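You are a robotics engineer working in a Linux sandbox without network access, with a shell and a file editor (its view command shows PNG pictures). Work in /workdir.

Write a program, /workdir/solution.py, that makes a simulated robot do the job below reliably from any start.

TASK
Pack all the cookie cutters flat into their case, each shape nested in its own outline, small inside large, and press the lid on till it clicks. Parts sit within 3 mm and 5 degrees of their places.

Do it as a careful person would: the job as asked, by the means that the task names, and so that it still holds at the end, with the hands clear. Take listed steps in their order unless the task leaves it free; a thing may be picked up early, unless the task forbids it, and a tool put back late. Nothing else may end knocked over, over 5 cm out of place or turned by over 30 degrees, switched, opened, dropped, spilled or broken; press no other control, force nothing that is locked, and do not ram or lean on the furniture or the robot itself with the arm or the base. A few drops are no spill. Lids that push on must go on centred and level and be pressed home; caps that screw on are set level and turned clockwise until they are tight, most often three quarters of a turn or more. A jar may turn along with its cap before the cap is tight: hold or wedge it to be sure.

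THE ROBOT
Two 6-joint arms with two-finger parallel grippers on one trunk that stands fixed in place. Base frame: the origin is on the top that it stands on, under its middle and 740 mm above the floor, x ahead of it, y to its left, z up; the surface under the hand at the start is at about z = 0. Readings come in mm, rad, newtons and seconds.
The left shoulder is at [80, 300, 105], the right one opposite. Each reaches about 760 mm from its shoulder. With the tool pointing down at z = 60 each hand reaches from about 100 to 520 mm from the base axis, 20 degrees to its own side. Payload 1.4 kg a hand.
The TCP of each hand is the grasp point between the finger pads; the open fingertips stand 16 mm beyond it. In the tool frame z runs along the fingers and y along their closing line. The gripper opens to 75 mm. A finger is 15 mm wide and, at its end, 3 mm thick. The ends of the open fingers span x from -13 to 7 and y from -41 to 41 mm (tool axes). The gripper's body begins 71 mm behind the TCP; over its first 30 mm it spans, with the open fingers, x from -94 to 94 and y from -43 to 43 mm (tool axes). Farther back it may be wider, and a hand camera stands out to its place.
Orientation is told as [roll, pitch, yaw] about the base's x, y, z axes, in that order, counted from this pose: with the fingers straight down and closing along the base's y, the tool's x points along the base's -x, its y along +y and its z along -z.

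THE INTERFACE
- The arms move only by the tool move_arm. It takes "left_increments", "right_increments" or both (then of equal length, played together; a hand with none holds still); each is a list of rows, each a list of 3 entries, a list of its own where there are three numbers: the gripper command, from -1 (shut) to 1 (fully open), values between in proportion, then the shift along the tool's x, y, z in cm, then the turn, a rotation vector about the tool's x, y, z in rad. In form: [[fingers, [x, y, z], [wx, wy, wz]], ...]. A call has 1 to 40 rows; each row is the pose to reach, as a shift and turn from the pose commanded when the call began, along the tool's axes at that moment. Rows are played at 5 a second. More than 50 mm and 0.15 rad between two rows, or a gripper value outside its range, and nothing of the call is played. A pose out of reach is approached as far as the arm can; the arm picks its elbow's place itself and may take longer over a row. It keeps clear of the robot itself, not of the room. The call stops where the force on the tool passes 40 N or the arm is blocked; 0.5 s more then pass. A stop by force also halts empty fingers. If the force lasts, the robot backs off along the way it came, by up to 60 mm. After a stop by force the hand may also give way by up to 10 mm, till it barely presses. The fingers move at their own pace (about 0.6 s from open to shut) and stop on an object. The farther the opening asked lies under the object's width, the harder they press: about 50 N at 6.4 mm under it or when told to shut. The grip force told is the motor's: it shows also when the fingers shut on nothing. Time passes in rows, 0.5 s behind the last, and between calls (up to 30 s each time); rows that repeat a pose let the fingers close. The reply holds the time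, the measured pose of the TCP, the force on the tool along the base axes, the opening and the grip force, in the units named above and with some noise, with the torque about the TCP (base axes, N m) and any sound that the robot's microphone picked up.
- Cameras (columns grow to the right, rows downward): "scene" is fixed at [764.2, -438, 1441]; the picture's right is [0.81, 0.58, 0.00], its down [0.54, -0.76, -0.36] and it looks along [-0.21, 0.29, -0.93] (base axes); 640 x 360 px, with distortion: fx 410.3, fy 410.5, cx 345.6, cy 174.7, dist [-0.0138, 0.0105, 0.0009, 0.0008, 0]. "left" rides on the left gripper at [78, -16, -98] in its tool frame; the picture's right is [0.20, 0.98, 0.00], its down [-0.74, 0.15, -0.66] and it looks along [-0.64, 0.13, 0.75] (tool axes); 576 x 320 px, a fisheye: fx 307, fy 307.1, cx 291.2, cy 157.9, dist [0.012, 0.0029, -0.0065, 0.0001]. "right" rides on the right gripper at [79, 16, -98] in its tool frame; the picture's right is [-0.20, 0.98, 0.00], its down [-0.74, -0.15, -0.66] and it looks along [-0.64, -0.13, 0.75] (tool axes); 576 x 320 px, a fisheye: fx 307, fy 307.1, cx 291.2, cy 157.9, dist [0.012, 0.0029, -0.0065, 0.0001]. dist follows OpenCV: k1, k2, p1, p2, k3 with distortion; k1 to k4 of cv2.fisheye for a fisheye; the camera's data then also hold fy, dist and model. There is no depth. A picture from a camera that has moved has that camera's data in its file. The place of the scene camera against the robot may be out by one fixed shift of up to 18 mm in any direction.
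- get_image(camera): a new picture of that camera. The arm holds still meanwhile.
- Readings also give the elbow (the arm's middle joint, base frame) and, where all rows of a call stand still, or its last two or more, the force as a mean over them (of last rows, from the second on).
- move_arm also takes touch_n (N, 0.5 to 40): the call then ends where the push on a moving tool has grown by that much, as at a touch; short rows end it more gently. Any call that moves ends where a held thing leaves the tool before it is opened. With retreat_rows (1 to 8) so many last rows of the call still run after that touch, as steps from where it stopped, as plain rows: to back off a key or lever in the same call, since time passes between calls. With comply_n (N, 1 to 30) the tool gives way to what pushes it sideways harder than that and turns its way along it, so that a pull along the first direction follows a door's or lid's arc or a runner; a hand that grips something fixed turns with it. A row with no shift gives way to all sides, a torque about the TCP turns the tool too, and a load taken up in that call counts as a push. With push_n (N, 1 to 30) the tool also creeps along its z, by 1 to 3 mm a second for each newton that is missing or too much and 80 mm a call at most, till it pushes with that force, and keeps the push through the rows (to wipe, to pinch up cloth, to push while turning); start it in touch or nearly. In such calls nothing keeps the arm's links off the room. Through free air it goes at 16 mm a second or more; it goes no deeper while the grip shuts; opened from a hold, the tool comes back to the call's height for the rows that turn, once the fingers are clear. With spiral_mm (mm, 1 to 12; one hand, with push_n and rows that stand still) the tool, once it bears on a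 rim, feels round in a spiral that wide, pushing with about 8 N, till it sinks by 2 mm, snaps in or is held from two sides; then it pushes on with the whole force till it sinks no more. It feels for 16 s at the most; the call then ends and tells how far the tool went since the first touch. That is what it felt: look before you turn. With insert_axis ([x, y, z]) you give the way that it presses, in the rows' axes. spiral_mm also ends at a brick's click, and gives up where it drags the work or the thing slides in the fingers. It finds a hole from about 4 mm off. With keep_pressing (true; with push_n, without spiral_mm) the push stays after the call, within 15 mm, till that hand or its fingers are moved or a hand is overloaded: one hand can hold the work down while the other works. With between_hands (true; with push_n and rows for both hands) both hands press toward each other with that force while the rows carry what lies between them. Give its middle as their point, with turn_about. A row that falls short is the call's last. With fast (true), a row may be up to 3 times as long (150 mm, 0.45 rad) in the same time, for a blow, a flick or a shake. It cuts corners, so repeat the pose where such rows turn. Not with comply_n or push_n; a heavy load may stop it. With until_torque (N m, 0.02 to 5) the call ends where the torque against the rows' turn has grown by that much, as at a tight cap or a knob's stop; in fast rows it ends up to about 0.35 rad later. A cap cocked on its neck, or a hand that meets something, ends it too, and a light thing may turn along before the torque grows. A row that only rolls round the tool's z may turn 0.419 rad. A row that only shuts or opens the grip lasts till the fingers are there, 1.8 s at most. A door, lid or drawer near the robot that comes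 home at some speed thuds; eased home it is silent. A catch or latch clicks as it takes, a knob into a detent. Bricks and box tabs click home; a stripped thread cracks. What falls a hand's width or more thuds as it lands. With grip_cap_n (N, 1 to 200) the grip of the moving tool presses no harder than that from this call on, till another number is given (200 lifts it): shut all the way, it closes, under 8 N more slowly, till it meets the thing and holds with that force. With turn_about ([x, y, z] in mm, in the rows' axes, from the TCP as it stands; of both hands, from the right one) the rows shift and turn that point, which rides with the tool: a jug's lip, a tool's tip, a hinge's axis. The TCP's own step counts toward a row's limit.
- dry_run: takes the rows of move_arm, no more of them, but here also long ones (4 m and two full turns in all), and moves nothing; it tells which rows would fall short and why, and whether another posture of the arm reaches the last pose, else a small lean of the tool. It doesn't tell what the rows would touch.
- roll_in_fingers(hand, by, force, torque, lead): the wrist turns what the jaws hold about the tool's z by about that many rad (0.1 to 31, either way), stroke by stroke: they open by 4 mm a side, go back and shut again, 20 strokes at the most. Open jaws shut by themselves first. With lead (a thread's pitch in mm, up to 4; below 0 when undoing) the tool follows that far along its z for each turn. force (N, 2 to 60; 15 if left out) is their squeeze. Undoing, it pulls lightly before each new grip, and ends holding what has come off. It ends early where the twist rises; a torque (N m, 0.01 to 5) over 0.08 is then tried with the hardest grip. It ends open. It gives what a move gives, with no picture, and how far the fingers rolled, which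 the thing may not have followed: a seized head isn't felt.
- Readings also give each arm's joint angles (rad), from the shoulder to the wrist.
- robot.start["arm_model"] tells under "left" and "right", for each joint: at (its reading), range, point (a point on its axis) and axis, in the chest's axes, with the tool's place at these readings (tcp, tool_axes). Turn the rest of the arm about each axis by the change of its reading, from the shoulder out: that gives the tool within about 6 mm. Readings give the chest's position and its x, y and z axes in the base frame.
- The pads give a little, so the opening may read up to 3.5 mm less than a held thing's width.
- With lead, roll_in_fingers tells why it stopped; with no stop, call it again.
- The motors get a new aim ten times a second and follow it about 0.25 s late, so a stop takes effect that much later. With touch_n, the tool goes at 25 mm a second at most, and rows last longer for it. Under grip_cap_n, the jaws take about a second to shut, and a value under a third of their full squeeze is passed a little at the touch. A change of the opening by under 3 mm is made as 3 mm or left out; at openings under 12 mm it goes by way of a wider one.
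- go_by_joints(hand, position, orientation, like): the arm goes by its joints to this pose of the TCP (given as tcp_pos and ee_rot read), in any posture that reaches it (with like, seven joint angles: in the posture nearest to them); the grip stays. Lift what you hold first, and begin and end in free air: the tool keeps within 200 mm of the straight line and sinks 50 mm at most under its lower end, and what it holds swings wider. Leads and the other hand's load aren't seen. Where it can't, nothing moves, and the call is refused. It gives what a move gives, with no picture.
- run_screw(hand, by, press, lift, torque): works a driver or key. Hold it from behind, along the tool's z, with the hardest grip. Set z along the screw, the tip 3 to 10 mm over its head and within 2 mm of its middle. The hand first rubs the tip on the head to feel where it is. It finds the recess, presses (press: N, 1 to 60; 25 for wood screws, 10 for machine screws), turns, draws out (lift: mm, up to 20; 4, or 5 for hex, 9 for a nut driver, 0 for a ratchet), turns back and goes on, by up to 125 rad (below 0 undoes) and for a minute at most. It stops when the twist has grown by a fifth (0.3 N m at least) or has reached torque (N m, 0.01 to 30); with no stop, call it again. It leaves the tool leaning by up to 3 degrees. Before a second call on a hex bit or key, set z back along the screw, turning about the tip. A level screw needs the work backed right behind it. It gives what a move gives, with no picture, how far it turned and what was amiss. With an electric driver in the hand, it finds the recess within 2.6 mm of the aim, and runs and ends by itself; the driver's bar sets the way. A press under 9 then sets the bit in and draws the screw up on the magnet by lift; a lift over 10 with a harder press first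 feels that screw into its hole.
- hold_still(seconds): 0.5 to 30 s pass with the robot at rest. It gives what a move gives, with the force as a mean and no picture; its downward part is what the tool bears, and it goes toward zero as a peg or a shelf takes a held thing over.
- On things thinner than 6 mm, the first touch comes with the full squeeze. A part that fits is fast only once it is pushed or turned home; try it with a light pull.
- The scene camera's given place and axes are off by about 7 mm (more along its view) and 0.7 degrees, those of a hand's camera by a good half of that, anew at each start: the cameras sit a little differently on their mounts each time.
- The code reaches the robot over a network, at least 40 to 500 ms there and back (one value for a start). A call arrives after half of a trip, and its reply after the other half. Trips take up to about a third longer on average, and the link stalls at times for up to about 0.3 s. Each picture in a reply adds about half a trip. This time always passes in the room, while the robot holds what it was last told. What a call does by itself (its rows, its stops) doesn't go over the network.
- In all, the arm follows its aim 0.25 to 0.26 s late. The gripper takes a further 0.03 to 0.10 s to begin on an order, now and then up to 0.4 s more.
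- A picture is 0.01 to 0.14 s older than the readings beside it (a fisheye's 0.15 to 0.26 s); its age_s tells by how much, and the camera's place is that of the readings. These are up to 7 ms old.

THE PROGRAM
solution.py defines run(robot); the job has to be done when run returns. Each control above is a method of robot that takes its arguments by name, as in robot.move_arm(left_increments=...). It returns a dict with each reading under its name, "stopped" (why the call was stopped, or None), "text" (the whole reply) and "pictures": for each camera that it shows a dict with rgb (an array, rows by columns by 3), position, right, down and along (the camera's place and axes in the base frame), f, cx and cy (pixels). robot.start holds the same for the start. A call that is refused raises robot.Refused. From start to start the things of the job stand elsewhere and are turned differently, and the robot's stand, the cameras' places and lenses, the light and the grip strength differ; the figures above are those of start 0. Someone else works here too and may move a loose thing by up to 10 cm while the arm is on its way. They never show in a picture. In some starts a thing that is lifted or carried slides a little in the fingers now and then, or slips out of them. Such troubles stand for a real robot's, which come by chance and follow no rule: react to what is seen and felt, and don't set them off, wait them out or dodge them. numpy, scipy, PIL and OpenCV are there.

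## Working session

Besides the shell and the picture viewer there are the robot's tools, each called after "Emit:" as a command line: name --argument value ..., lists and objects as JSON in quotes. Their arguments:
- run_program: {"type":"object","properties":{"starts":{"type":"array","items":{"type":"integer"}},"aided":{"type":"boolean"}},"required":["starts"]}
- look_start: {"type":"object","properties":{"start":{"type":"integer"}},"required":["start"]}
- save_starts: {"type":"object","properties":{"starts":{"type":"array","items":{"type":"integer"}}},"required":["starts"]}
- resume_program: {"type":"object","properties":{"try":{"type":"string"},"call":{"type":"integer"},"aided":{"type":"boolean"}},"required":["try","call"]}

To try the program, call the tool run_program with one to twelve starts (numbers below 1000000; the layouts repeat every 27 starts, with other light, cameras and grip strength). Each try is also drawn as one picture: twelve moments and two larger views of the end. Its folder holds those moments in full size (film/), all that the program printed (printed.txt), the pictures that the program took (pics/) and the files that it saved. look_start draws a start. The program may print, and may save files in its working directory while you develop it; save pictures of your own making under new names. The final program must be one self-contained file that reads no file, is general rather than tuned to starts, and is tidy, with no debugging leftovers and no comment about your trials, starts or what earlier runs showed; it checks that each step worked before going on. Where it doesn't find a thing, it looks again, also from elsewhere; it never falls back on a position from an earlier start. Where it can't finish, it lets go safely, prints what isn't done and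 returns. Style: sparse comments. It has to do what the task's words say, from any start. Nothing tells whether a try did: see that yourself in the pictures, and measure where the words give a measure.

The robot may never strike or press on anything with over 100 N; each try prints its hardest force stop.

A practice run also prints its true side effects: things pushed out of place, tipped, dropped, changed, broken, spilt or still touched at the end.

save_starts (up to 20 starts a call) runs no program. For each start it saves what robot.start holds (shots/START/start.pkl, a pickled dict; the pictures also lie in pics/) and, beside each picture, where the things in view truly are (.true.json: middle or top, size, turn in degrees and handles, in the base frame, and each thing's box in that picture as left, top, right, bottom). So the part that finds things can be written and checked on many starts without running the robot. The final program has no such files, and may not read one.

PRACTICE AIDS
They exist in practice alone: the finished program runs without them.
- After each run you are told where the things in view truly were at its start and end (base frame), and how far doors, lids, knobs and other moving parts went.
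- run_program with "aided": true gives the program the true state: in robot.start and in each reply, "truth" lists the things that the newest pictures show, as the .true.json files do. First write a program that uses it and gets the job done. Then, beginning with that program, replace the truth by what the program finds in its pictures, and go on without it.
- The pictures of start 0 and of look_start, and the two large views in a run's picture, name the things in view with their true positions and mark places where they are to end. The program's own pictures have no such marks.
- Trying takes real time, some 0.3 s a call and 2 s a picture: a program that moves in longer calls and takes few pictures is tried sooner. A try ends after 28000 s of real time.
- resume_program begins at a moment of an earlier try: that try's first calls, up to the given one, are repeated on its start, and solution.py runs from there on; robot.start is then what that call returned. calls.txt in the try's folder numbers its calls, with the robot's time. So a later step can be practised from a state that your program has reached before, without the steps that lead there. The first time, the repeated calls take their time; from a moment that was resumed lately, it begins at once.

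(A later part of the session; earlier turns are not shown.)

```bash
cd /workdir && wc -l src/*.py dev/*.py && ls runs | tail -20
```

```text
   119 src/10_head.py
     3 src/15_log.py
   130 src/20_parts.py
   181 src/30_view.py
    59 src/40_kin.py
   273 src/50_arm.py
    99 src/60_table.py
   347 src/62_plan.py
   290 src/70_hand.py
   182 src/75_pack.py
    92 src/80_lid.py
    27 dev/bundle.py
    45 dev/cal_case.py
    45 dev/cal_cut.py
     5 dev/ed.py
   104 dev/fit0.py
    93 dev/fit1.py
    25 dev/harness.py
    18 dev/lay.py
    74 dev/lib0.py
     4 dev/m1.py
     5 dev/m2.py
    10 dev/mont.py
    28 dev/p8.py
    27 dev/p9.py
    31 dev/probe_base.py
    35 dev/replay.py
    10 dev/showlog.py
  1775 dev/sol.py
    33 dev/t10.py
     8 dev/t11.py
    15 dev/t12.py
    21 dev/t13.py
    12 dev/t14.py
    14 dev/t15.py
    25 dev/t16.py
    19 dev/t17.py
     9 dev/t18.py
     8 dev/t19.py
     8 dev/t2.py
    18 dev/t20.py
    14 dev/t21.py
    26 dev/t3.py
    25 dev/t4.py
    37 dev/t5.py
    15 dev/t6.py
    10 dev/t7.py
    20 dev/t8.py
    31 dev/t9.py
    14 dev/t_kin.py
    21 dev/t_plan.py
    26 dev/t_top.py
    18 dev/t_vis.py
    36 dev/tv.py
    22 dev/vis0.py
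  4641 total
003_start7
004_start0
005_start0
006_start1
006_start24
007_start0
007_start2
008_start0
009_start0
010_start24
011_start12
011_start24
012_start22
012_start24
012_start3
013_start22
013_start24
013_start3
013_start6
```

```bash
cd /workdir && cat src/10_head.py src/15_log.py src/20_parts.py src/30_view.py
```

```text
"""Packs nested cookie cutters into their case and presses the lid on.

Lengths are in mm, angles in rad. Poses are 4x4 matrices.
"""
import functools
import itertools

import cv2
import numpy as np
from scipy.spatial.transform import Rotation

PI = np.pi
UP = np.array([0., 0., 1.])


class Trouble(Exception):
    """A step did not work."""


# ---------------------------------------------------------------- geometry

def pose(p=(0, 0, 0), turn=(0, 0, 0)):
    T = np.eye(4)
    T[:3, :3] = cv2.Rodrigues(np.array(turn, float))[0]
    T[:3, 3] = p
    return T


def flat(x, y, yaw=0., z=0.):
    return pose((x, y, z), (0, 0, yaw))


def inv(T):
    out = np.eye(4)
    out[:3, :3] = T[:3, :3].T
    out[:3, 3] = -T[:3, 3] @ T[:3, :3]
    return out


def apply(T, X):
    return np.asarray(X, float) @ T[:3, :3].T + T[:3, 3]


def turn_of(T):
    return Rotation.from_matrix(T[:3, :3]).as_rotvec()


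def twist(T):
    return np.r_[T[:3, 3], turn_of(T)]


def yaw_of(T):
    return np.arctan2(T[1, 0] - T[0, 1], T[0, 0] + T[1, 1])


def tilt_of(T):
    return np.arccos(np.clip(T[2, 2], -1, 1))


def levelled(T, z=0.):
    return flat(T[0, 3], T[1, 3], yaw_of(T), z)


def raised(T, dz):
    return pose((0, 0, dz)) @ T


def gap(A, B):
    """Distance and angle between two poses."""
    d = twist(inv(A) @ B)
    return norm(d[:3]), norm(d[3:])


def blend(A, B, s):
    T = A @ pose(turn=s * turn_of(inv(A) @ B))
    T[:3, 3] = A[:3, 3] + s * (B[:3, 3] - A[:3, 3])
    return T


def wrap(a, period=2 * PI):
    return (a + period / 2) % period - period / 2


def norm(v):
    return np.linalg.norm(v, axis=-1)


def unit(v):
    return v / (norm(v)[..., None] + 1e-12)


def unit_at(angle):
    return np.array([np.cos(angle), np.sin(angle)])


def dot(a, b):
    return (a * b).sum(-1)


def ramp(v, low, high):
    return np.clip((v - low) / (high - low), 0, 1)


def circle(radius, count=24):
    a = np.arange(count) * 2 * PI / count
    return radius * np.c_[np.cos(a), np.sin(a)]


def square(half):
    return half * np.array([[1., 1], [-1, 1], [-1, -1], [1, -1]])


def grown(P, d):
    """A counter-clockwise polygon with its sides moved outward by d."""
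    n = unit(np.roll(P, -1, 0) - P)[:, ::-1] * [1, -1]
    m = np.roll(n, 1, 0)
    return P + d * (n + m) / (1 + dot(n, m))[:, None]


np.set_printoptions(precision=1, suppress=True, linewidth=200)  #D
LINES = []  #D
def log(*a, quiet=False): LINES.append(' '.join(f'{x:.2f}' if isinstance(x, (float, np.floating)) else str(x) for x in a))  #D
# ---------------------------------------------------------------- the parts

WALL, HEIGHT, NEST_STEP = 2., 22., 3.5
CASE_HALF, CASE_FOOT, CASE_FLOOR, CASE_RIDGE, CASE_RIM = 95.8, 3., 8., 13., 34.6
LID_HALF, LID_TOP, KNOB_RADIUS, KNOB_FOOT, KNOB_TOP = 100., 13.5, 16.3, 33., 42.
COLOURS = ('red', 'yellow', 'blue', 'white')
SIZES = ('large', 'medium', 'small', 'tiny')
POCKETS = {'star': (-45., 45.), 'heart': (45., 45.), 'round': (-45., -45.), 'square': (45., -45.)}
SYMMETRY = {'star': 5, 'heart': 1, 'round': 24, 'square': 4}


def large_outline(shape):
    if shape == 'star':
        return circle(32., 10)[:, ::-1] * [-1, 1] * np.tile([1, .6], 5)[:, None]
    if shape == 'heart':
        a = np.linspace(-PI / 4, 3 * PI / 4, 8)
        lobe = 17.4 * np.c_[np.cos(a), np.sin(a)] + [12.3, 9.75]
        return np.vstack([[0, -27.15], lobe, lobe[-2::-1] * [-1, 1]])
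    return circle(30.2) if shape == 'round' else square(25.5)


def outline_of(shape, level):
    return grown(large_outline(shape), -NEST_STEP * level)


def likeness(rgb, colour):
    """How surely pixels are of a colour, from 0 to 1."""
    r, g, b = np.moveaxis(rgb, -1, 0)
    if colour == 'red':
        return ramp((r - g - .7 * np.abs(g - b)) / (r + 15), .2, .36)
    if colour == 'yellow':
        return ramp((np.minimum(g, .95 * r) - b - 2 * np.maximum(g - r, 0)) / (r + 15), .17, .3)
    if colour == 'blue':
        return ramp((b - (r + g) / 2) / (b + 15), .16, .3)
    return ramp((r + b - 1.9 * g) / (g + 15), -.12, 0) * ramp(g, 70, 130)


HUE = {'red': (1, -.6, -.6), 'yellow': (.5, .5, -1.2), 'blue': (-1.2, 0, 1),
       'white': (.5, 0, .5), 'brown': (-.33, -.33, -.33), 'wood': (0, .7, .3)}


class Body:
    """Upright walls, with sample points on the edges that a picture can show.

    A ring is (outline, wall, foot, top, colour, kind). The top of a 'thin'
    ring shows as one bright band; 'ridge' and 'box' rings show as outlines
    against what lies behind them, a box only on its outside.
    """

    def __init__(self, rings, spacing=2.5):
        rows, walls = [], []

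        def along(P):
            e = np.roll(P, -1, 0) - P
            length = norm(e)
            count = np.maximum(1, np.round((length - 1.5) / spacing).astype(int))
            i = np.repeat(np.arange(len(P)), count)
            f = np.concatenate([(np.arange(k) + .5) / k - .5 for k in count])
            t = unit(e)[i]
            p = P[i] + e[i] / 2 + t * (f * np.maximum(length[i] - 1.5, 0))[:, None]
            return p, t, t[:, ::-1] * [1, -1]

        def add(p, z, tangent, face, other, width=0.):
            zero = np.zeros((len(p), 1))
            vectors = [np.c_[v, zero] if v.ndim == 2 else zero + v for v in (tangent, face, other)]
            rows.append(np.c_[p, zero + z, np.hstack(vectors), zero + width, zero + HUE[colour]])

        for outline, wall, foot, top, colour, kind in rings:
            if kind == 'thin':
                p, t, n = along(grown(outline, -wall / 2))
                add(p, top, t, n, UP, wall)
                self.colour = colour
            for P, side in ((outline, 1), (grown(outline, -wall), -1)):
                walls.append(np.c_[P, np.roll(P, -1, 0) - P, np.tile([foot, top], (len(P), 1))])
                if kind == 'box' and side < 0:
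                    continue
                p, t, n = along(P)
                add(p, foot, t, side * n, -UP)
                if kind != 'thin':
                    add(p, top, t, side * n, UP)
                if side > 0:
                    n = unit(np.roll(P, -1, 0) - P)[:, ::-1] * [1, -1]
                    for z in np.arange(foot + 3, top - 3, 3.2):
                        add(P, z, UP, n, np.roll(n, 1, 0))
        rows = np.vstack(rows)
        self.points, self.tangent, self.face, self.other = np.split(rows[:, :12], 4, axis=1)
        self.width, self.hue = rows[:, 12], rows[:, 13:]
        self.start, self.run, self.span = np.split(np.vstack(walls), 3, axis=1)

    def hides(self, eye, X, beyond):
        """Whether a wall cuts the sight lines from eye to X, up to that share of their length."""
        D, w, e = X - eye, self.start - eye[:2], self.run
        det = np.outer(D[:, 0], e[:, 1]) - np.outer(D[:, 1], e[:, 0]) + 1e-9
        t = (w[:, 0] * e[:, 1] - w[:, 1] * e[:, 0]) / det
        u = (np.outer(D[:, 1], w[:, 0]) - np.outer(D[:, 0], w[:, 1])) / det
        z = eye[2] + t * D[:, 2:]
        return ((u >= 0) & (u <= 1) & (t > 0) & (t < beyond)
                & (z > self.span[:, 0]) & (z < self.span[:, 1])).any(1)

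    def visible(self, eye):
        """The samples that show from eye, and the way out of the body across each."""
        V = eye - self.points
        i = np.flatnonzero(((dot(V, self.face) > 0) != (dot(V, self.other) > 0)) | (self.width > 0))
        band, X = self.width[i] > 0, self.points[i]
        out = unit(np.cross(self.tangent[i], V[i]))
        out *= np.sign(dot(out, self.face[i] + self.other[i] * ~band[:, None]))[:, None]
        ok = np.empty(len(i), bool)
        ok[band] = ~self.hides(eye, X[band], .995)
        ok[~band] = ~self.hides(eye, (X + .7 * out)[~band], 2) & ~self.hides(eye, X[~band], .97)
        return i[ok], out[ok]


@functools.lru_cache(None)
def case_body():
    rings = [(grown(large_outline(shape), 5.1) + at, 3.5, CASE_FLOOR, CASE_RIDGE, 'brown', 'ridge')
             for shape, at in POCKETS.items()]
    return Body(rings + [(square(CASE_HALF), 3., CASE_FOOT, CASE_RIM, 'white', 'box')], 3.5)


@functools.lru_cache(None)
def lid_body():
    return Body([(square(LID_HALF), LID_HALF - 1, 0., LID_TOP, 'red', 'box'),
                 (circle(KNOB_RADIUS, 16), KNOB_RADIUS - 1, KNOB_TOP - .5, KNOB_TOP, 'wood', 'box')], 3.5)


@functools.lru_cache(None)
def cutter_body(shape, level):
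    return Body([(outline_of(shape, level), WALL, 0., HEIGHT, COLOURS[level], 'thin')], 2.)


# ---------------------------------------------------------------- pictures

BLUR = 1.15


class View:
    """A picture with its camera. Poses of things are told in the camera's frame."""

    def __init__(self, picture):
        self.rgb = np.asarray(picture['rgb'], np.float32)
        self.size = np.array(self.rgb.shape[1::-1])
        self.focal = np.array([picture['f'], picture.get('fy', picture['f'])])
        self.centre = np.array([picture['cx'], picture['cy']])
        self.dist = np.r_[picture.get('dist', []), np.zeros(5)]
        self.fisheye = picture.get('model') == 'fisheye'
        u, _, vt = np.linalg.svd(np.array([picture[k] for k in ('right', 'down', 'along')]).T)
        self.told = pose(picture['position'])
        self.told[:3, :3] = u @ vt
        self.blocked = np.zeros(self.rgb.shape[:2], np.float32)

    def pixel(self, X):
        k = self.dist
        if self.fisheye:
            r = norm(X[..., :2]) + 1e-9
            a = np.arctan2(r, X[..., 2])
            s = np.minimum(a * a, 2.)
            a = a * (1 + s * (k[0] + s * (k[1] + s * (k[2] + s * k[3]))))
            return X[..., :2] * (a / r)[..., None] * self.focal + self.centre
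        x, y = X[..., 0] / X[..., 2], X[..., 1] / X[..., 2]
        s = x * x + y * y
        g = 1 + s * (k[0] + s * (k[1] + s * k[4]))
        return np.stack([x * g + 2 * k[2] * x * y + k[3] * (s + 2 * x * x),
                         y * g + 2 * k[3] * x * y + k[2] * (s + 2 * y * y)], -1) * self.focal + self.centre

    def ray(self, uv):
        m = (np.asarray(uv, float) - self.centre) / self.focal
        for _ in range(6):
            r = norm(m)[..., None] + 1e-9
            X = np.concatenate([m * np.sin(r) / r, np.cos(r)] if self.fisheye else [m, r * 0 + 1], -1)
            m = m + (uv - self.pixel(X)) / self.focal
        return unit(X)

    def on_plane(self, camera, uv, z):
        d = self.ray(uv) @ camera[:3, :3].T
        return camera[:3, 3] + d * (z - camera[2, 3]) / np.minimum(d[..., 2:], -1e-3)

    def inside(self, uv, margin=0):
        return ((uv > margin) & (uv < self.size - 1 - margin)).all(-1)

    def paint(self, solids, corner=(0, 0), size=None, zoom=1):
        """Mask of convex solids, each given by its corners."""
        mask = np.zeros(np.array(self.size if size is None else size)[::-1] * zoom, np.uint8)
        for uv in ((self.pixel(np.asarray(solids)) - corner + .5) * zoom - .5) * 16:
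            cv2.fillConvexPoly(mask, cv2.convexHull(uv.round().astype(np.int32)), 1, cv2.LINE_8, 4)
        return mask

    def samples(self, body, T, others=()):
        """The body's edge samples in open view: numbers, pixels and outward normals."""
        i, out = body.visible(inv(T)[:3, 3])
        X = apply(T, body.points[i])
        uv = self.pixel(X)
        n = unit(self.pixel(X + .1 * body.tangent[i] @ T[:3, :3].T) - uv)[:, ::-1] * [1, -1]
        out = out @ T[:3, :3].T
        n *= np.sign(dot(self.pixel(X + .1 * out) - uv, n))[:, None]
        ok = self.inside(uv, 4)
        ok[ok] = self.blocked[uv[ok, 1].round().astype(int), uv[ok, 0].round().astype(int)] == 0
        for other, place in others:
            back = inv(place)
            for side in (-1.3, 1.3):
                ok[ok] = ~other.hides(back[:3, 3], apply(back, (X + side * out)[ok]), .99)
        return i[ok], uv[ok], n[ok]

    def edges(self, body, T, reach, others=()):
        """Seeks each sample's edge along its normal, up to reach pixels away."""
        i, uv, n = self.samples(body, T, others)
        if len(i) < 8:
            return i[:0], uv[:0], n[:0], len(i)
        band = body.width[i] > 0
        side = apply(T, body.points[i] + body.face[i] * body.width[i, None] / 2)
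        half = np.where(band, np.maximum(np.abs(dot(self.pixel(side) - uv, n)), .9), 0)
        shifts = np.arange(-reach - .5, reach + .51, .5)
        steps = np.arange(-reach - 7, reach + 7.01, .5)
        line = uv[:, None] + steps[:, None] * n[:, None]
        across = (n[:, ::-1] * [1, -1])[:, None]
        profile = sum(cv2.remap(self.rgb, (line + k * across).astype(np.float32), None, cv2.INTER_CUBIC,
                                borderMode=cv2.BORDER_REPLICATE) for k in (-1, 0, 1)) / 3
        slope = np.gradient(profile, .5, axis=1)
        x = (steps - shifts[:, None]).astype(np.float32)
        outer, inner = (np.exp(-.5 * ((x - h[:, None, None].astype(np.float32)) / BLUR) ** 2) @ slope / 2
                        for h in (half, -half))
        overlap = np.exp(-(np.maximum(half, .9) / BLUR) ** 2)[:, None]
        power = dot(outer, outer)
        both = (power + dot(inner, inner) - 2 * overlap * dot(outer, inner)) / (1 - overlap ** 2)
        power = np.where(band[:, None], both, power)
        gate = ramp(-dot(outer, body.hue[i][:, None]) / np.sqrt(power + 1), 0, .33)
        if band.any():
            middle = profile[band, 13:-13]
            bright = likeness(middle, body.colour) * middle.max(-1)
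            gate[band] = (bright / np.maximum(bright.max(1, keepdims=True), 50)) ** 3
        peak = (power[:, 1:-1] >= power[:, :-2]) & (power[:, 1:-1] > power[:, 2:])
        score = peak * (np.sqrt(power) * gate * np.exp(-.5 * (shifts / reach) ** 2))[:, 1:-1]
        j, k = score.argmax(1) + 1, np.arange(len(i))
        a, b, c = power[k, j - 1], power[k, j], power[k, j + 1]
        shift = shifts[j] + np.clip(.25 * (a - c) / (a - 2 * b + c - 1e-6), -.5, .5)
        ok = score.max(1) > 6
        return i[ok], (uv + shift[:, None] * n)[ok], n[ok], len(i)

    def fit(self, body, T, spread, reaches=(6, 4, 3, 2, 2), others=()):
        """Fits the body's pose to its edges, starting from T, which is good to spread in its own axes."""
        start, prior = T, np.diag(1 / np.array(spread, float) ** 2)
        for reach in reaches:
            i, uv, n, count = self.edges(body, T, reach, others)
            if len(i) < 8:
                return Fit(start, 0., 0, prior)
            P = body.points[i]
            for _ in range(3):
                miss = dot(self.pixel(apply(T, P)) - uv, n)
                G = (dot(self.pixel(apply(T, P + .01 * np.eye(3)[:, None])) - uv, n) - miss).T / .01
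                J = np.c_[G, np.cross(P, G)]
                weight = 1 / ((reach / 5) ** 2 + miss ** 2) / 2
                H = (J.T * weight) @ J + prior
                d = -np.linalg.solve(H, J.T @ (weight * miss) + prior @ twist(inv(start) @ T))
                T = T @ pose(d[:3], d[3:])
        good = int((np.abs(miss) < .7).sum())
        return Fit(T, good / count, good, H)

    def slide(self, body, T, reach, others=()):
        """T swung about the camera to where the body's outline meets most edges."""
        i, uv, n = self.samples(body, T, others)
        keep = (body.width[i] == 0) | (dot(inv(T)[:3, 3] - body.points[i], body.face[i]) < 0)
        i, uv, n = i[keep], uv[keep], n[keep]
        span = np.arange(-reach, reach + 1, 2.)
        grid = np.stack(np.meshgrid(span, span), -1).reshape(-1, 2)
        score = np.zeros(len(grid))
        for hue in np.unique(body.hue[i], axis=0):
            k = (body.hue[i] == hue).all(1)
            plane = cv2.GaussianBlur(self.rgb @ -hue.astype(np.float32), (0, 0), 2)
            slope = np.dstack(np.gradient(plane)[::-1]) * (1 - self.blocked[..., None])
            seen = cv2.remap(slope, (uv[k][:, None] + grid).astype(np.float32), None, cv2.INTER_LINEAR)
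            score += np.clip(dot(seen, n[k][:, None]), -8, 8).sum(0)
        middle = uv.mean(0) if len(uv) else self.centre
        return pose(turn=np.cross(self.ray(middle), self.ray(middle + grid[score.argmax()]))) @ T

    def guess_cutters(self, camera, level, shapes, near, radius, foot, covers):
        """Shapes and poses whose silhouettes match the level's colour around a point, the best first."""
        scale, half = 1.5, 48
        span = np.arange(-radius // scale - half, radius // scale + half + 1) * scale
        grid = near + np.stack(np.meshgrid(span, span), -1)
        X = apply(inv(camera), np.dstack([grid, grid[..., 0] * 0 + foot + HEIGHT]))
        uv = self.pixel(X).astype(np.float32)
        shown = self.inside(uv) & (cv2.remap(self.blocked, uv, None, cv2.INTER_NEAREST) == 0) & ~covers(grid)
        ink = (likeness(cv2.remap(self.rgb, uv, None, cv2.INTER_LINEAR), COLOURS[level]) * shown).astype(np.float32)
        balance = np.float32(1.5 * ink - .5 * shown)
        aside = norm(grid - near)[half:-half, half:-half] / radius
        shrink, middle = HEIGHT / (camera[2, 3] - foot), near
        for _ in range(2):
            guesses = []
            for shape in shapes:
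                for yaw in np.arange(0, 2 * PI / SYMMETRY[shape] - .01, PI / 12):
                    top = grown(outline_of(shape, level), -1) @ flat(0, 0, yaw)[:2, :2].T
                    rings = [top + s * shrink * (camera[:2, 3] - middle - top) for s in np.linspace(0, 1, 14)]
                    rings = [np.int32((ring / scale + half) * 16) for ring in rings]
                    mask = cv2.polylines(np.zeros((2 * half + 1,) * 2, np.uint8), rings, True, 1, 2, shift=4)
                    halo = np.float32(cv2.dilate(mask, np.ones((11, 11), np.uint8)) - mask)
                    score = (cv2.matchTemplate(balance, np.float32(mask), cv2.TM_CCORR)
                             - cv2.matchTemplate(ink, halo, cv2.TM_CCORR)) / mask.sum() - .15 * aside
                    at = grid[half:-half, half:-half].reshape(-1, 2)[score.argmax()]
                    guesses.append((score.max(), shape, flat(*at, yaw, foot)))
            guesses.sort(key=lambda guess: -guess[0])
            middle = guesses[0][2][:2, 3]
        return [guess[1:] for guess in guesses if guess[0] > max(.1, guesses[0][0] - .25)]


class Fit:
    def __init__(self, place, share, count, information):
        self.place, self.share, self.count, self.information = place, share, count, information

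    def good(self, share=.55, count=30):
        return self.share >= share and self.count >= count
```

```bash
cd /workdir && cat src/40_kin.py src/50_arm.py src/60_table.py
```

```text
# ---------------------------------------------------------------- the arms

SHOULDER, UPPER_ARM, FOREARM, FOREARM_BEND, WRIST = 20., 264., 252.2, .2402, 73.9
TCP = np.array([44.1, 0., 166.3])
DOWN = pose(turn=(0, PI, 0))


class Chain:
    """Kinematics of an arm, with the joints of both arms counted like those of the right one."""

    def __init__(self, start, side):
        model = start['arm_model'][side]
        self.base = np.array(start['chest position']) + np.r_[model['point'][0][:2], model['point'][1][2]]
        limits = np.array(model['range'])[[0, 1, 3, 4, 5, 6]] - np.array([0, 0, 0, 0, PI / 2, 0])[:, None]
        if side == 'left':
            limits[0] = -limits[0, ::-1]
        self.low, self.high = limits.T

    def joints(self, q):
        """Places of the elbow, the wrist's first joint and its middle."""
        a = np.array([q[1], q[1] + q[2] - FOREARM_BEND, q[1] + q[2] + q[3]])
        links = np.array([UPPER_ARM, FOREARM, WRIST])
        r = SHOULDER + np.cumsum(links * np.sin(a))
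        return self.base + np.c_[r * np.cos(q[0]), r * np.sin(q[0]), np.cumsum(links * np.cos(a))]

    def forward(self, q):
        T = (pose(self.joints(q)[2], (0, 0, q[0])) @ pose(turn=(0, q[1] + q[2] + q[3], 0))
             @ pose(turn=(q[4], 0, 0)) @ pose(turn=(0, 0, q[5])))
        T[:3, 3] += T[:3, :3] @ TCP
        return T

    def inverse(self, T):
        """Joint angles for a pose; the elbow stays just short of straight where it is too far."""
        w = apply(T, -TCP) - self.base
        swing = np.arctan2(w[1], w[0])
        M = flat(0, 0, -swing)[:3, :3] @ T[:3, :3]
        pitch = np.arctan2(M[0, 2], M[2, 2]) % (2 * PI)
        r, z = np.hypot(*w[:2]) - SHOULDER - WRIST * np.sin(pitch), w[2] - WRIST * np.cos(pitch)
        bend = np.arccos(np.clip((r * r + z * z - UPPER_ARM ** 2 - FOREARM ** 2) / (2 * UPPER_ARM * FOREARM), -1, 1))
        lift = np.arctan2(r, z) - np.arctan2(FOREARM * np.sin(bend), UPPER_ARM + FOREARM * np.cos(bend))
        return np.array([swing, lift, bend + FOREARM_BEND, pitch - lift - bend - FOREARM_BEND,
                         -np.arcsin(np.clip(M[1, 2], -1, 1)), np.arctan2(M[1, 0], M[1, 1])])

    def jacobian(self, q):
        """Shift and turn of the tool, in its own axes, for each joint."""
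        back = inv(self.forward(q))
        return np.array([twist(back @ self.forward(q + 1e-5 * e)) for e in np.eye(6)]).T / 1e-5

    def margin(self, q):
        """How far the joints stay from their ends and the elbow from straight."""
        return min((q - self.low).min(), (self.high - q).min(), (q[2] - FOREARM_BEND - .12) / 2)


def read_pose(reply, side):
    T = pose(reply[side + '_tcp_pos'])
    T[:3, :3] = Rotation.from_euler('xyz', reply[side + '_ee_rot']).as_matrix() @ DOWN[:3, :3]
    return T


class Joints:
    """Drives an arm by its joint angles, allowing for the friction and the play of its gears."""

    PLAY = np.array([2.6, 0, 0, 0, 0, 0]) / 1000
    GAIN = np.array([.6, .8, 1.1, .45, .4, .6])
    SCATTER = np.array([2.5, 3., 2.8, 1.2, 1.5, 2.5]) / 1000
    STIFFNESS = np.array([80, 80, 80, 12, 10, 10]) * 1000

    def __init__(self, robot, side):
        self.robot, self.side, self.chain = robot, side, Chain(robot.start, side)
        self.drag = np.array([[4, 14, 9, 9, 8, 8], [4, 19, 19, 9, 8, 8]]) / 1000
        self.stick = np.array([[5, 25, 12, 10, 13, 15], [5, 31, 22, 11, 13, 15]]) / 1000
        self.opening, self.q = 75., np.zeros(6)
        self.read(robot.start)
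        self.aim, self.sure = self.motor, False

    def read(self, reply):
        q = np.array(reply[self.side + '_joint angles'])[[0, 1, 3, 4, 5, 6]] - [0, 0, 0, 0, PI / 2, 0]
        if self.side == 'left':
            q *= [-1, 1, 1, 1, -1, -1]
        weight = np.array([10, 10, 10, 1500, 1500, 1500])
        J = self.chain.jacobian(q) * weight[:, None]
        miss = twist(inv(self.chain.forward(q)) @ read_pose(reply, self.side)) * weight
        self.motor = q + np.linalg.solve(J.T @ J + 2000 ** 2 * np.eye(6), J.T @ miss)
        self.q = np.clip(self.q, self.motor - self.PLAY, self.motor + self.PLAY)
        self.width = reply[self.side + '_finger_gap']
        self.reply = reply

    def balls(self, q):
        """Centres and radii of balls that enclose the arm."""
        hand = apply(self.chain.forward(q), [[-35, 0, -95], [0, 0, 0], [80, 0, -105]])
        line = np.vstack([self.chain.base * [1, 1, 0], self.chain.base, self.chain.joints(q), hand])
        line = np.c_[line, (35, 40, 42, 40, 45, 60, 40, 30)]
        return (line[:-1] + np.linspace(0, 1, 7)[:, None, None] * np.diff(line, axis=0)).reshape(-1, 4)

    def anchor(self):
        """Makes the commanded pose known again, by an absolute order to stay in place."""
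        q = np.clip(self.motor, self.chain.low + .03, self.chain.high - .03)
        q[2] = max(q[2], FOREARM_BEND + .15)
        T = self.chain.forward(q)
        angles = Rotation.from_matrix((T @ DOWN)[:3, :3]).as_euler('xyz')
        try:
            self.read(self.robot.go_by_joints(hand=self.side, position=T[:3, 3].tolist(), orientation=angles.tolist()))
            self.aim, self.sure = q, True
        except self.robot.Refused as e:
            log('anchor refused', e)  #D
            pass

    def rows(self, path):
        back, rows, turn = inv(self.chain.forward(self.aim)), [], np.zeros(3)
        for q in path:
            d = twist(back @ self.chain.forward(q))
            turn = min(d[3:], d[3:] - 2 * PI * unit(d[3:]), key=lambda w: norm(w - turn))
            rows.append([self.opening / 37.5 - 1, (d[:3] / 10).tolist(), turn.tolist()])
        return {self.side + '_increments': rows}

    def can_run(self, path):
        return 'short' not in self.robot.dry_run(**self.rows(path[::-(len(path) // 30 + 1)][::-1]))['text']

    def play(self, path, **options):
        """Plays joint angles as rows and tells whether they ran to their end."""
        for k in range(0, len(path), 24):
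            part = np.clip(path[k:k + 24], self.chain.low + .002, self.chain.high - .002)
            self.read(self.robot.move_arm(**self.rows(part), **options))
            self.aim = part[-1]
            if self.reply['stopped'] or 'out of reach' in self.reply['text'] or 'short' in self.reply['text']:
                log('STOP', self.reply['text'][:400])  #D
                self.aim, self.sure = self.motor, False
                return False
        return True

    def grip(self, opening, **options):
        self.opening = min(opening, 75.)
        self.play([self.aim], **options)

    def spaced(self, path, step, careful=True):
        """The path after its first point, cut into rows of at most step mm."""
        fine = [a + (b - a) * k / 4 for a, b in zip(path, path[1:]) for k in range(4)] + path[-1:]
        poses = [self.chain.forward(q) for q in fine]
        sizes = [max(np.multiply(gap(A, B), (1, 330))) for A, B in zip(poses, poses[1:])]
        # Quick moves of a stretched arm read as a large force.
        sizes = np.maximum(sizes, [np.abs(b - a)[1:3].max() * 300 / max(a[2] - FOREARM_BEND, .15) * careful
                                   for a, b in zip(fine, fine[1:])])
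        length = np.r_[0, np.cumsum(sizes) + 1e-6 * np.arange(1, len(fine))]
        marks = np.linspace(0, length[-1], int(length[-1] / step) + 2)[1:]
        return list(np.array([np.interp(marks, length, column) for column in np.array(fine).T]).T)

    def follow(self, path, step=38., free=True, **options):
        """Runs through joint angles, leading each joint by its friction, which it learns in free air."""
        link, way, legs, joint = self.q, np.zeros(6), [[self.aim]], np.arange(6)
        for q in path:
            change = q - link
            if (change * way < -.002)[1:3].any():  # a heavy joint has to arrive before it turns back
                legs.append(legs[-1][-1:])
            way = np.where(np.abs(change) > .002, np.sign(change), way)
            link = np.where(np.abs(change) > .002, q, link)
            legs[-1].append(q + way * (self.drag[(way < 0).astype(int), joint] + self.PLAY))
        self.q = self.q - 10 * way
        done = self.play([q for leg in legs for q in self.spaced(leg, step) + leg[-1:] * 2], **options)
        log('follow', (self.q - path[-1]) * 1000, way.astype(int), quiet=True)  #D
        if done and free:
            short = (path[-1] - self.q) * way * (np.abs(change) > .008)
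            self.drag[(way < 0).astype(int), joint] += np.clip(.3 * short, -.003, .003)
        return done

    def pressed(self, q, force):
        """The order that makes the tool bear down with that force where it rests at q."""
        return q - force * self.chain.jacobian(q)[:3].T @ self.chain.forward(q)[2, :3] / self.STIFFNESS

    def nudge(self, change):
        """Shifts joints by small angles with one pulse just past their static friction."""
        before, sign, way, joint = self.motor, np.sign(change), (change < 0).astype(int), np.arange(6)
        turn = np.where(change != 0, self.q + change + sign * self.PLAY - before, 0)
        push = sign * self.stick[way, joint] + turn / self.GAIN
        done = self.play(self.spaced([self.aim, before + push], 46., False) + [before + turn] * 2)
        short = (before + turn - self.motor) * sign
        log('nudge', turn * 1000, (self.motor - before) * 1000, self.stick[way, joint] * abs(sign) * 1000, quiet=True)  #D
        self.stick[way, joint] = np.clip(self.stick[way, joint] + np.clip(.6 * short / self.GAIN, -.006, .005), 0, .06)
        return done

    def best_nudge(self, J, miss):
        """The joint shifts that best undo a weighted miss, given that each shift scatters."""
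        best, least, size = np.zeros(6), dot(miss, miss), dot(J.T, J.T)
        for used in itertools.product((False, True), repeat=6):
            used = np.array(used)
            if used.any():
                A, change = J[:, used], np.zeros(6)
                change[used] = np.linalg.solve(A.T @ A + np.diag(.012 * size[used] + 1), A.T @ miss)
                cost = norm(J @ change - miss) ** 2 + dot(size, used * self.SCATTER ** 2 + .012 * change ** 2)
                if cost < least:
                    best, least = change, cost
        return best


FINGER = np.array([[16, -7.1, 5.5, 2.1], [-15.2, -30, 8, 6.2], [-49.8, -47, 8.3, 20.5], [-63.7, -64, 9.7, 24]])


def finger_solids(side, width):
    """A finger as three wedges, in the tool's frame."""
    cuts = np.array([[[x, side * (width / 2 + .8 + y), z] for x in (back, front) for y in (0, thick)]
                     for z, back, front, thick in FINGER])
    return np.concatenate([cuts[:-1], cuts[1:]], axis=1)


class Arm(Joints):
    """An arm that learns from its camera how its true pose differs from the readings.

    The state of the Kalman filter: joint offsets (6), sag under load (3), the
    camera's seat (6), and x, y, yaw of the case (3) and of one other thing (3).
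    """

    SLOT = {'case': slice(15, 18), 'thing': slice(18, 21)}

    def __init__(self, robot, side):
        super().__init__(robot, side)
        self.state = np.r_[np.zeros(6), .018, -.03, .03, np.zeros(12)]
        self.cover = np.diag(np.r_[.02, [.04] * 5, .012, .025, .03, [4.] * 3, [.007] * 3, [1e3] * 6] ** 2)
        self.seat, self.seated = pose((79, 16 if side == 'right' else -16, -98)), False
        self.last_look = self.q

    def offsets(self, q, state):
        elbow, wrist, hand = norm((self.chain.joints(q) - self.chain.base)[:, :2]) * np.r_[np.sign(q[1] + .08), 1, 1]
        hand += 55 * np.sin(q[1] + q[2] + q[3])
        load = [(hand + .8 * wrist + 1.2 * elbow) / 1000 - .6, (hand + .8 * wrist - 1.8 * elbow) / 1000 - .35,
                (hand - wrist) / 1000]
        return state[:6] + np.r_[0, state[6:9] * load, 0, 0]

    def tool(self, q=None, state=None):
        q, state = self.q if q is None else q, self.state if state is None else state
        return self.chain.forward(q + self.offsets(q, state))

    def mount(self, state=None):
        state = self.state if state is None else state
        return pose(state[9:12], state[12:15]) @ self.seat

    def camera(self):
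        return self.tool() @ self.mount()

    def angles(self, T):
        """The readings at which the tool truly has pose T."""
        q = self.chain.inverse(T)
        return q - self.offsets(q - self.state[:6], self.state)

    def look(self):
        """A picture of the hand's camera, with the gripper marked as blocking it."""
        view = View(self.robot.get_image(camera=self.side)['pictures'][self.side])
        if not self.seated:
            self.seat, self.seated = inv(read_pose(self.reply, self.side)) @ view.told, True
        solids = np.vstack([finger_solids(side, self.width) for side in (-1, 1)])
        mask = view.paint(apply(inv(self.mount()), solids))
        mask[274:, 100:480] = 1
        view.blocked = cv2.dilate(mask, np.ones((7, 7), np.uint8)).astype(np.float32)
        moved = np.abs(self.q - self.last_look).sum()
        self.cover[:6, :6] += np.eye(6) * .002 ** 2 * moved
        self.last_look = self.q
        return view

    def correct(self, predict, noise, gate):
        """One iterated Kalman step; predict gives the miss for a state."""
        state = self.state
        for _ in range(3):
            miss = predict(state)
            J = np.array([predict(state + 1e-5 * e) - miss for e in np.eye(len(state))]).T / 1e-5
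            S = J @ self.cover @ J.T + noise(J)
            miss = miss + J @ (self.state - state)
            K = np.linalg.solve(S, J @ self.cover).T
            state = self.state - K @ miss
        if miss @ np.linalg.solve(S, miss) > gate ** 2:
            return False
        self.state, self.cover = state, self.cover - K @ S @ K.T
        return True

    def find_fingertips(self, view):
        """Learns the camera's seat from where the fingertips show."""
        tips, seen = [], []
        for side in (-1, 1):
            solids = finger_solids(side, self.width)
            tips.append(solids[0, :4].mean(0))
            tip = view.pixel(apply(inv(self.mount()), tips[-1]))
            u, v = (tip - [20, 16]).astype(int)
            shape = view.paint(apply(inv(self.mount()), solids), (u, v), (40, 44), 8).astype(np.float32)
            shape = cv2.GaussianBlur(cv2.resize(shape, (40, 44), interpolation=cv2.INTER_AREA), (0, 0), .8)
            window = view.rgb[v - 22:v + 66, u - 22:u + 62].max(2)
            score = cv2.matchTemplate(-np.minimum(window, np.percentile(window, 45)), shape, cv2.TM_CCOEFF_NORMED)
            _, best, _, at = cv2.minMaxLoc(cv2.resize(score, None, fx=10, fy=10, interpolation=cv2.INTER_CUBIC))
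            if best < .95:
                return False
            seen.append(tip + (np.array(at) + .5) / 10 - 22.5)
        return self.correct(lambda state: (view.pixel(apply(inv(self.mount(state)), tips)) - seen).ravel(),
                            lambda J: np.eye(4) * .6 ** 2, 5)

    def place_of(self, slot, state=None):
        return flat(*(self.state if state is None else state)[self.SLOT[slot]])

    def learn(self, slot, fit, fresh=False):
        """Takes in the sight of a thing that stands flat on the table, and tells where it is."""
        def miss(state):
            return twist(inv(fit.place) @ inv(self.tool(self.q, state) @ self.mount(state)) @ self.place_of(slot, state))

        def noise(J):
            play = J[:, :6] * np.array([3, 1, 1, 1.5, 2, 2]) / 1000
            floor = np.array([.3, .3, .6, .006, .006, .004]) ** 2
            return 3 * np.linalg.inv(fit.information) + np.diag(floor) + play @ play.T

        if fresh or not self.correct(miss, noise, 6):
            T, part = self.camera() @ fit.place, self.SLOT[slot]
            self.state[part] = T[0, 3], T[1, 3], yaw_of(T)
            self.cover[part] = self.cover[:, part] = 0
            self.cover[part, part] = np.diag([100., 100., .3]) ** 2
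            self.correct(miss, noise, 6)
        return self.place_of(slot)

    def miss(self, point, goal, q=None):
        """How a frame that rides on the tool lies off a goal, along and about the goal's axes."""
        return twist(inv(goal) @ self.tool(q) @ point)

    def edge_toward(self, point, goal, tolerance, stride=7.):
        """One nudge toward the goal, by at most stride along its z. False if there is nothing to gain."""
        now = self.miss(point, goal)
        J = np.array([self.miss(point, goal, self.q + 1e-5 * e) - now for e in np.eye(6)]).T / 1e-5
        now[2] = np.clip(now[2], -stride, stride)
        change = self.best_nudge(J / np.c_[tolerance], -now / tolerance)
        if change.any() and not self.nudge(change * min(1, .04 / np.abs(change).max())):
            raise Trouble('the arm was stopped')
        return change.any()

    def trim(self, point, goal, tolerance, tries=4):
        """Nudges on till the readings have the frame within the tolerance of the goal."""
        for _ in range(tries):
            if norm(self.miss(point, goal) / tolerance) < 1 or not self.edge_toward(point, goal, tolerance):
                break


# ---------------------------------------------------------------- the scene picture

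CELL = 3.
GRID = np.stack(np.meshgrid(np.arange(-420, 1020, CELL), np.arange(-900, 900, CELL), indexing='ij'), -1)


def disc(size):
    return cv2.getStructuringElement(cv2.MORPH_ELLIPSE, (int(size / CELL) | 1,) * 2)


def morph(mask, operation, size):
    return cv2.morphologyEx(mask.astype(np.uint8), operation, disc(size)) > 0


def ring_mean(image, inner, outer):
    span = np.arange(-(outer // CELL), outer // CELL + 1) * CELL
    radius = np.hypot(span, span[:, None])
    kernel = ((radius >= inner) & (radius <= outer)).astype(np.float32)
    return cv2.filter2D(image.astype(np.float32), -1, kernel / kernel.sum())


def blobs(mask):
    count, labels = cv2.connectedComponents(mask.astype(np.uint8))
    return [labels == k for k in range(1, count)]


def cell(xy):
    return tuple(np.moveaxis(np.clip((xy - GRID[0, 0]) / CELL + .5, 0, np.array(GRID.shape[:2]) - 1).astype(int), -1, 0))


class TopView:
    """The scene picture seen from straight above, sorted by colour against the table's own."""

    def __init__(self, view, balls):
        X = apply(inv(view.told), np.dstack([GRID, GRID[..., 0] * 0 + HEIGHT / 2]))
        uv = view.pixel(X)
        shown = view.inside(uv) & (X[..., 2] > 0)
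        logs = np.log(cv2.remap(view.rgb, uv.astype(np.float32), None, cv2.INTER_LINEAR) + 10)
        tones = np.dstack([logs[..., 0] - logs[..., 1], logs[..., 1], logs[..., 2] - logs[..., 1]])
        front = shown & (np.abs(GRID - [330, 0]) < [270, 420]).all(-1)
        front &= tones @ [2, 0, 1] < np.percentile(tones[front] @ [2, 0, 1], 55)
        tones -= np.median(tones[front], axis=0)
        plain = shown & (np.abs(tones[..., 0]) < .11) & (np.abs(tones[..., 2]) < .15)
        main = morph(morph(plain & (tones[..., 0] < .085), cv2.MORPH_OPEN, 30), cv2.MORPH_CLOSE, 110)
        hull = cv2.convexHull(cv2.findNonZero(np.uint8(max(blobs(main), key=np.sum))))
        self.top = cv2.fillConvexPoly(np.zeros(main.shape, np.uint8), hull, 1) > 0
        weight = (plain & self.top).astype(np.float32)[..., None] + 1e-4
        tones -= cv2.blur(tones * weight, (51, 51)) / cv2.blur(weight, (51, 51))[..., None]
        red, light, blue = np.moveaxis(tones * shown[..., None], -1, 0)
        self.bare = shown & self.top & (np.abs(red) < .08) & (np.abs(blue) < .1) & (np.abs(light + .1) < .3)
        self.light = light
        outside = cv2.distanceTransform(np.uint8(~self.top), cv2.DIST_L2, 3) * CELL
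        self.overhang = outside * np.where(shown, 1, .3)
        self.inks = {'red': ramp(red, .15, .35) * ramp(blue, -.12, 0) * ramp(red - blue, .05, .15),
                     'yellow': ramp(-blue, .08, .25) * ramp(red, .03, .12),
                     'blue': ramp(blue, .12, .3) * ramp(-red, -.15, -.05),
                     'white': ramp(light + red, .08, .25) * ramp(red, .02, .07) * ramp(blue, -.1, -.02)}
        self.hidden = np.zeros(main.shape, np.uint8)
        eye = view.told[:3, 3]
        for x, y, z, radius in balls:
            scale = eye[2] / (eye[2] - z)
            at = (eye[:2] + ([x, y] - eye[:2]) * scale - GRID[0, 0]) / CELL
            cv2.circle(self.hidden, (int(at[1]), int(at[0])), int((radius * scale + 10) / CELL), 1, -1)
        self.hidden = (self.hidden > 0) | ~shown
        self.lid = self.find_square(ramp(red, .3, .5), LID_HALF)
        self.case = self.find_square(ramp(light + 2 * red, .12, .3) * ramp(-red, -.55, -.4), CASE_HALF)

    def find_square(self, ink, half):
        """The pose of the square of that size that the ink fills best, and how well it does."""
        ink = np.where(self.hidden, .3, ink * self.top).astype(np.float32)
        span = np.arange(-54, 55) * CELL
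        local, best = np.stack(np.meshgrid(span, span, indexing='ij'), -1), (None, 0.)
        for yaw in np.arange(0, PI / 2, PI / 48):
            size = np.abs(local @ flat(0, 0, yaw)[:2, :2]).max(-1) - half
            inside, outside = size < 0, (size >= 0) & (size < 18)
            score = cv2.filter2D(ink, -1, np.float32(inside / inside.sum() - .6 * outside / outside.sum()))
            if score.max() > best[1]:
                best = flat(*GRID.reshape(-1, 2)[score.argmax()], yaw), score.max()
        return best

    def cutters(self, covered):
        """Level and place of each coloured ring outside the covered area."""
        free = morph(self.top, cv2.MORPH_ERODE, 50) & ~covered & ~self.hidden
        around, found = ring_mean(self.bare, 40, 52), []
        for level, colour in enumerate(COLOURS):
            ink = self.inks[colour] * ~covered
            score = ring_mean(ink, 0, 36 - 4 * level) - ring_mean(ink, 42 - 4 * level, 54 - 4 * level)
            score = cv2.GaussianBlur(score, (0, 0), 2)
            ok = free & (score > .13) & (score == cv2.dilate(score, disc(80))) & (around > .3)
            if colour == 'white':
                ok &= (around > .6) & (ring_mean(self.light, 14, 21) > ring_mean(self.light, 0, 8) + .1)
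            found += [(level, xy) for xy in GRID[ok] if all(norm(xy - other) > 40 for _, other in found)]
        return found


def footprint(place, half):
    return np.abs((GRID - place[:2, 3]) @ place[:2, :2]).max(-1) < half
```

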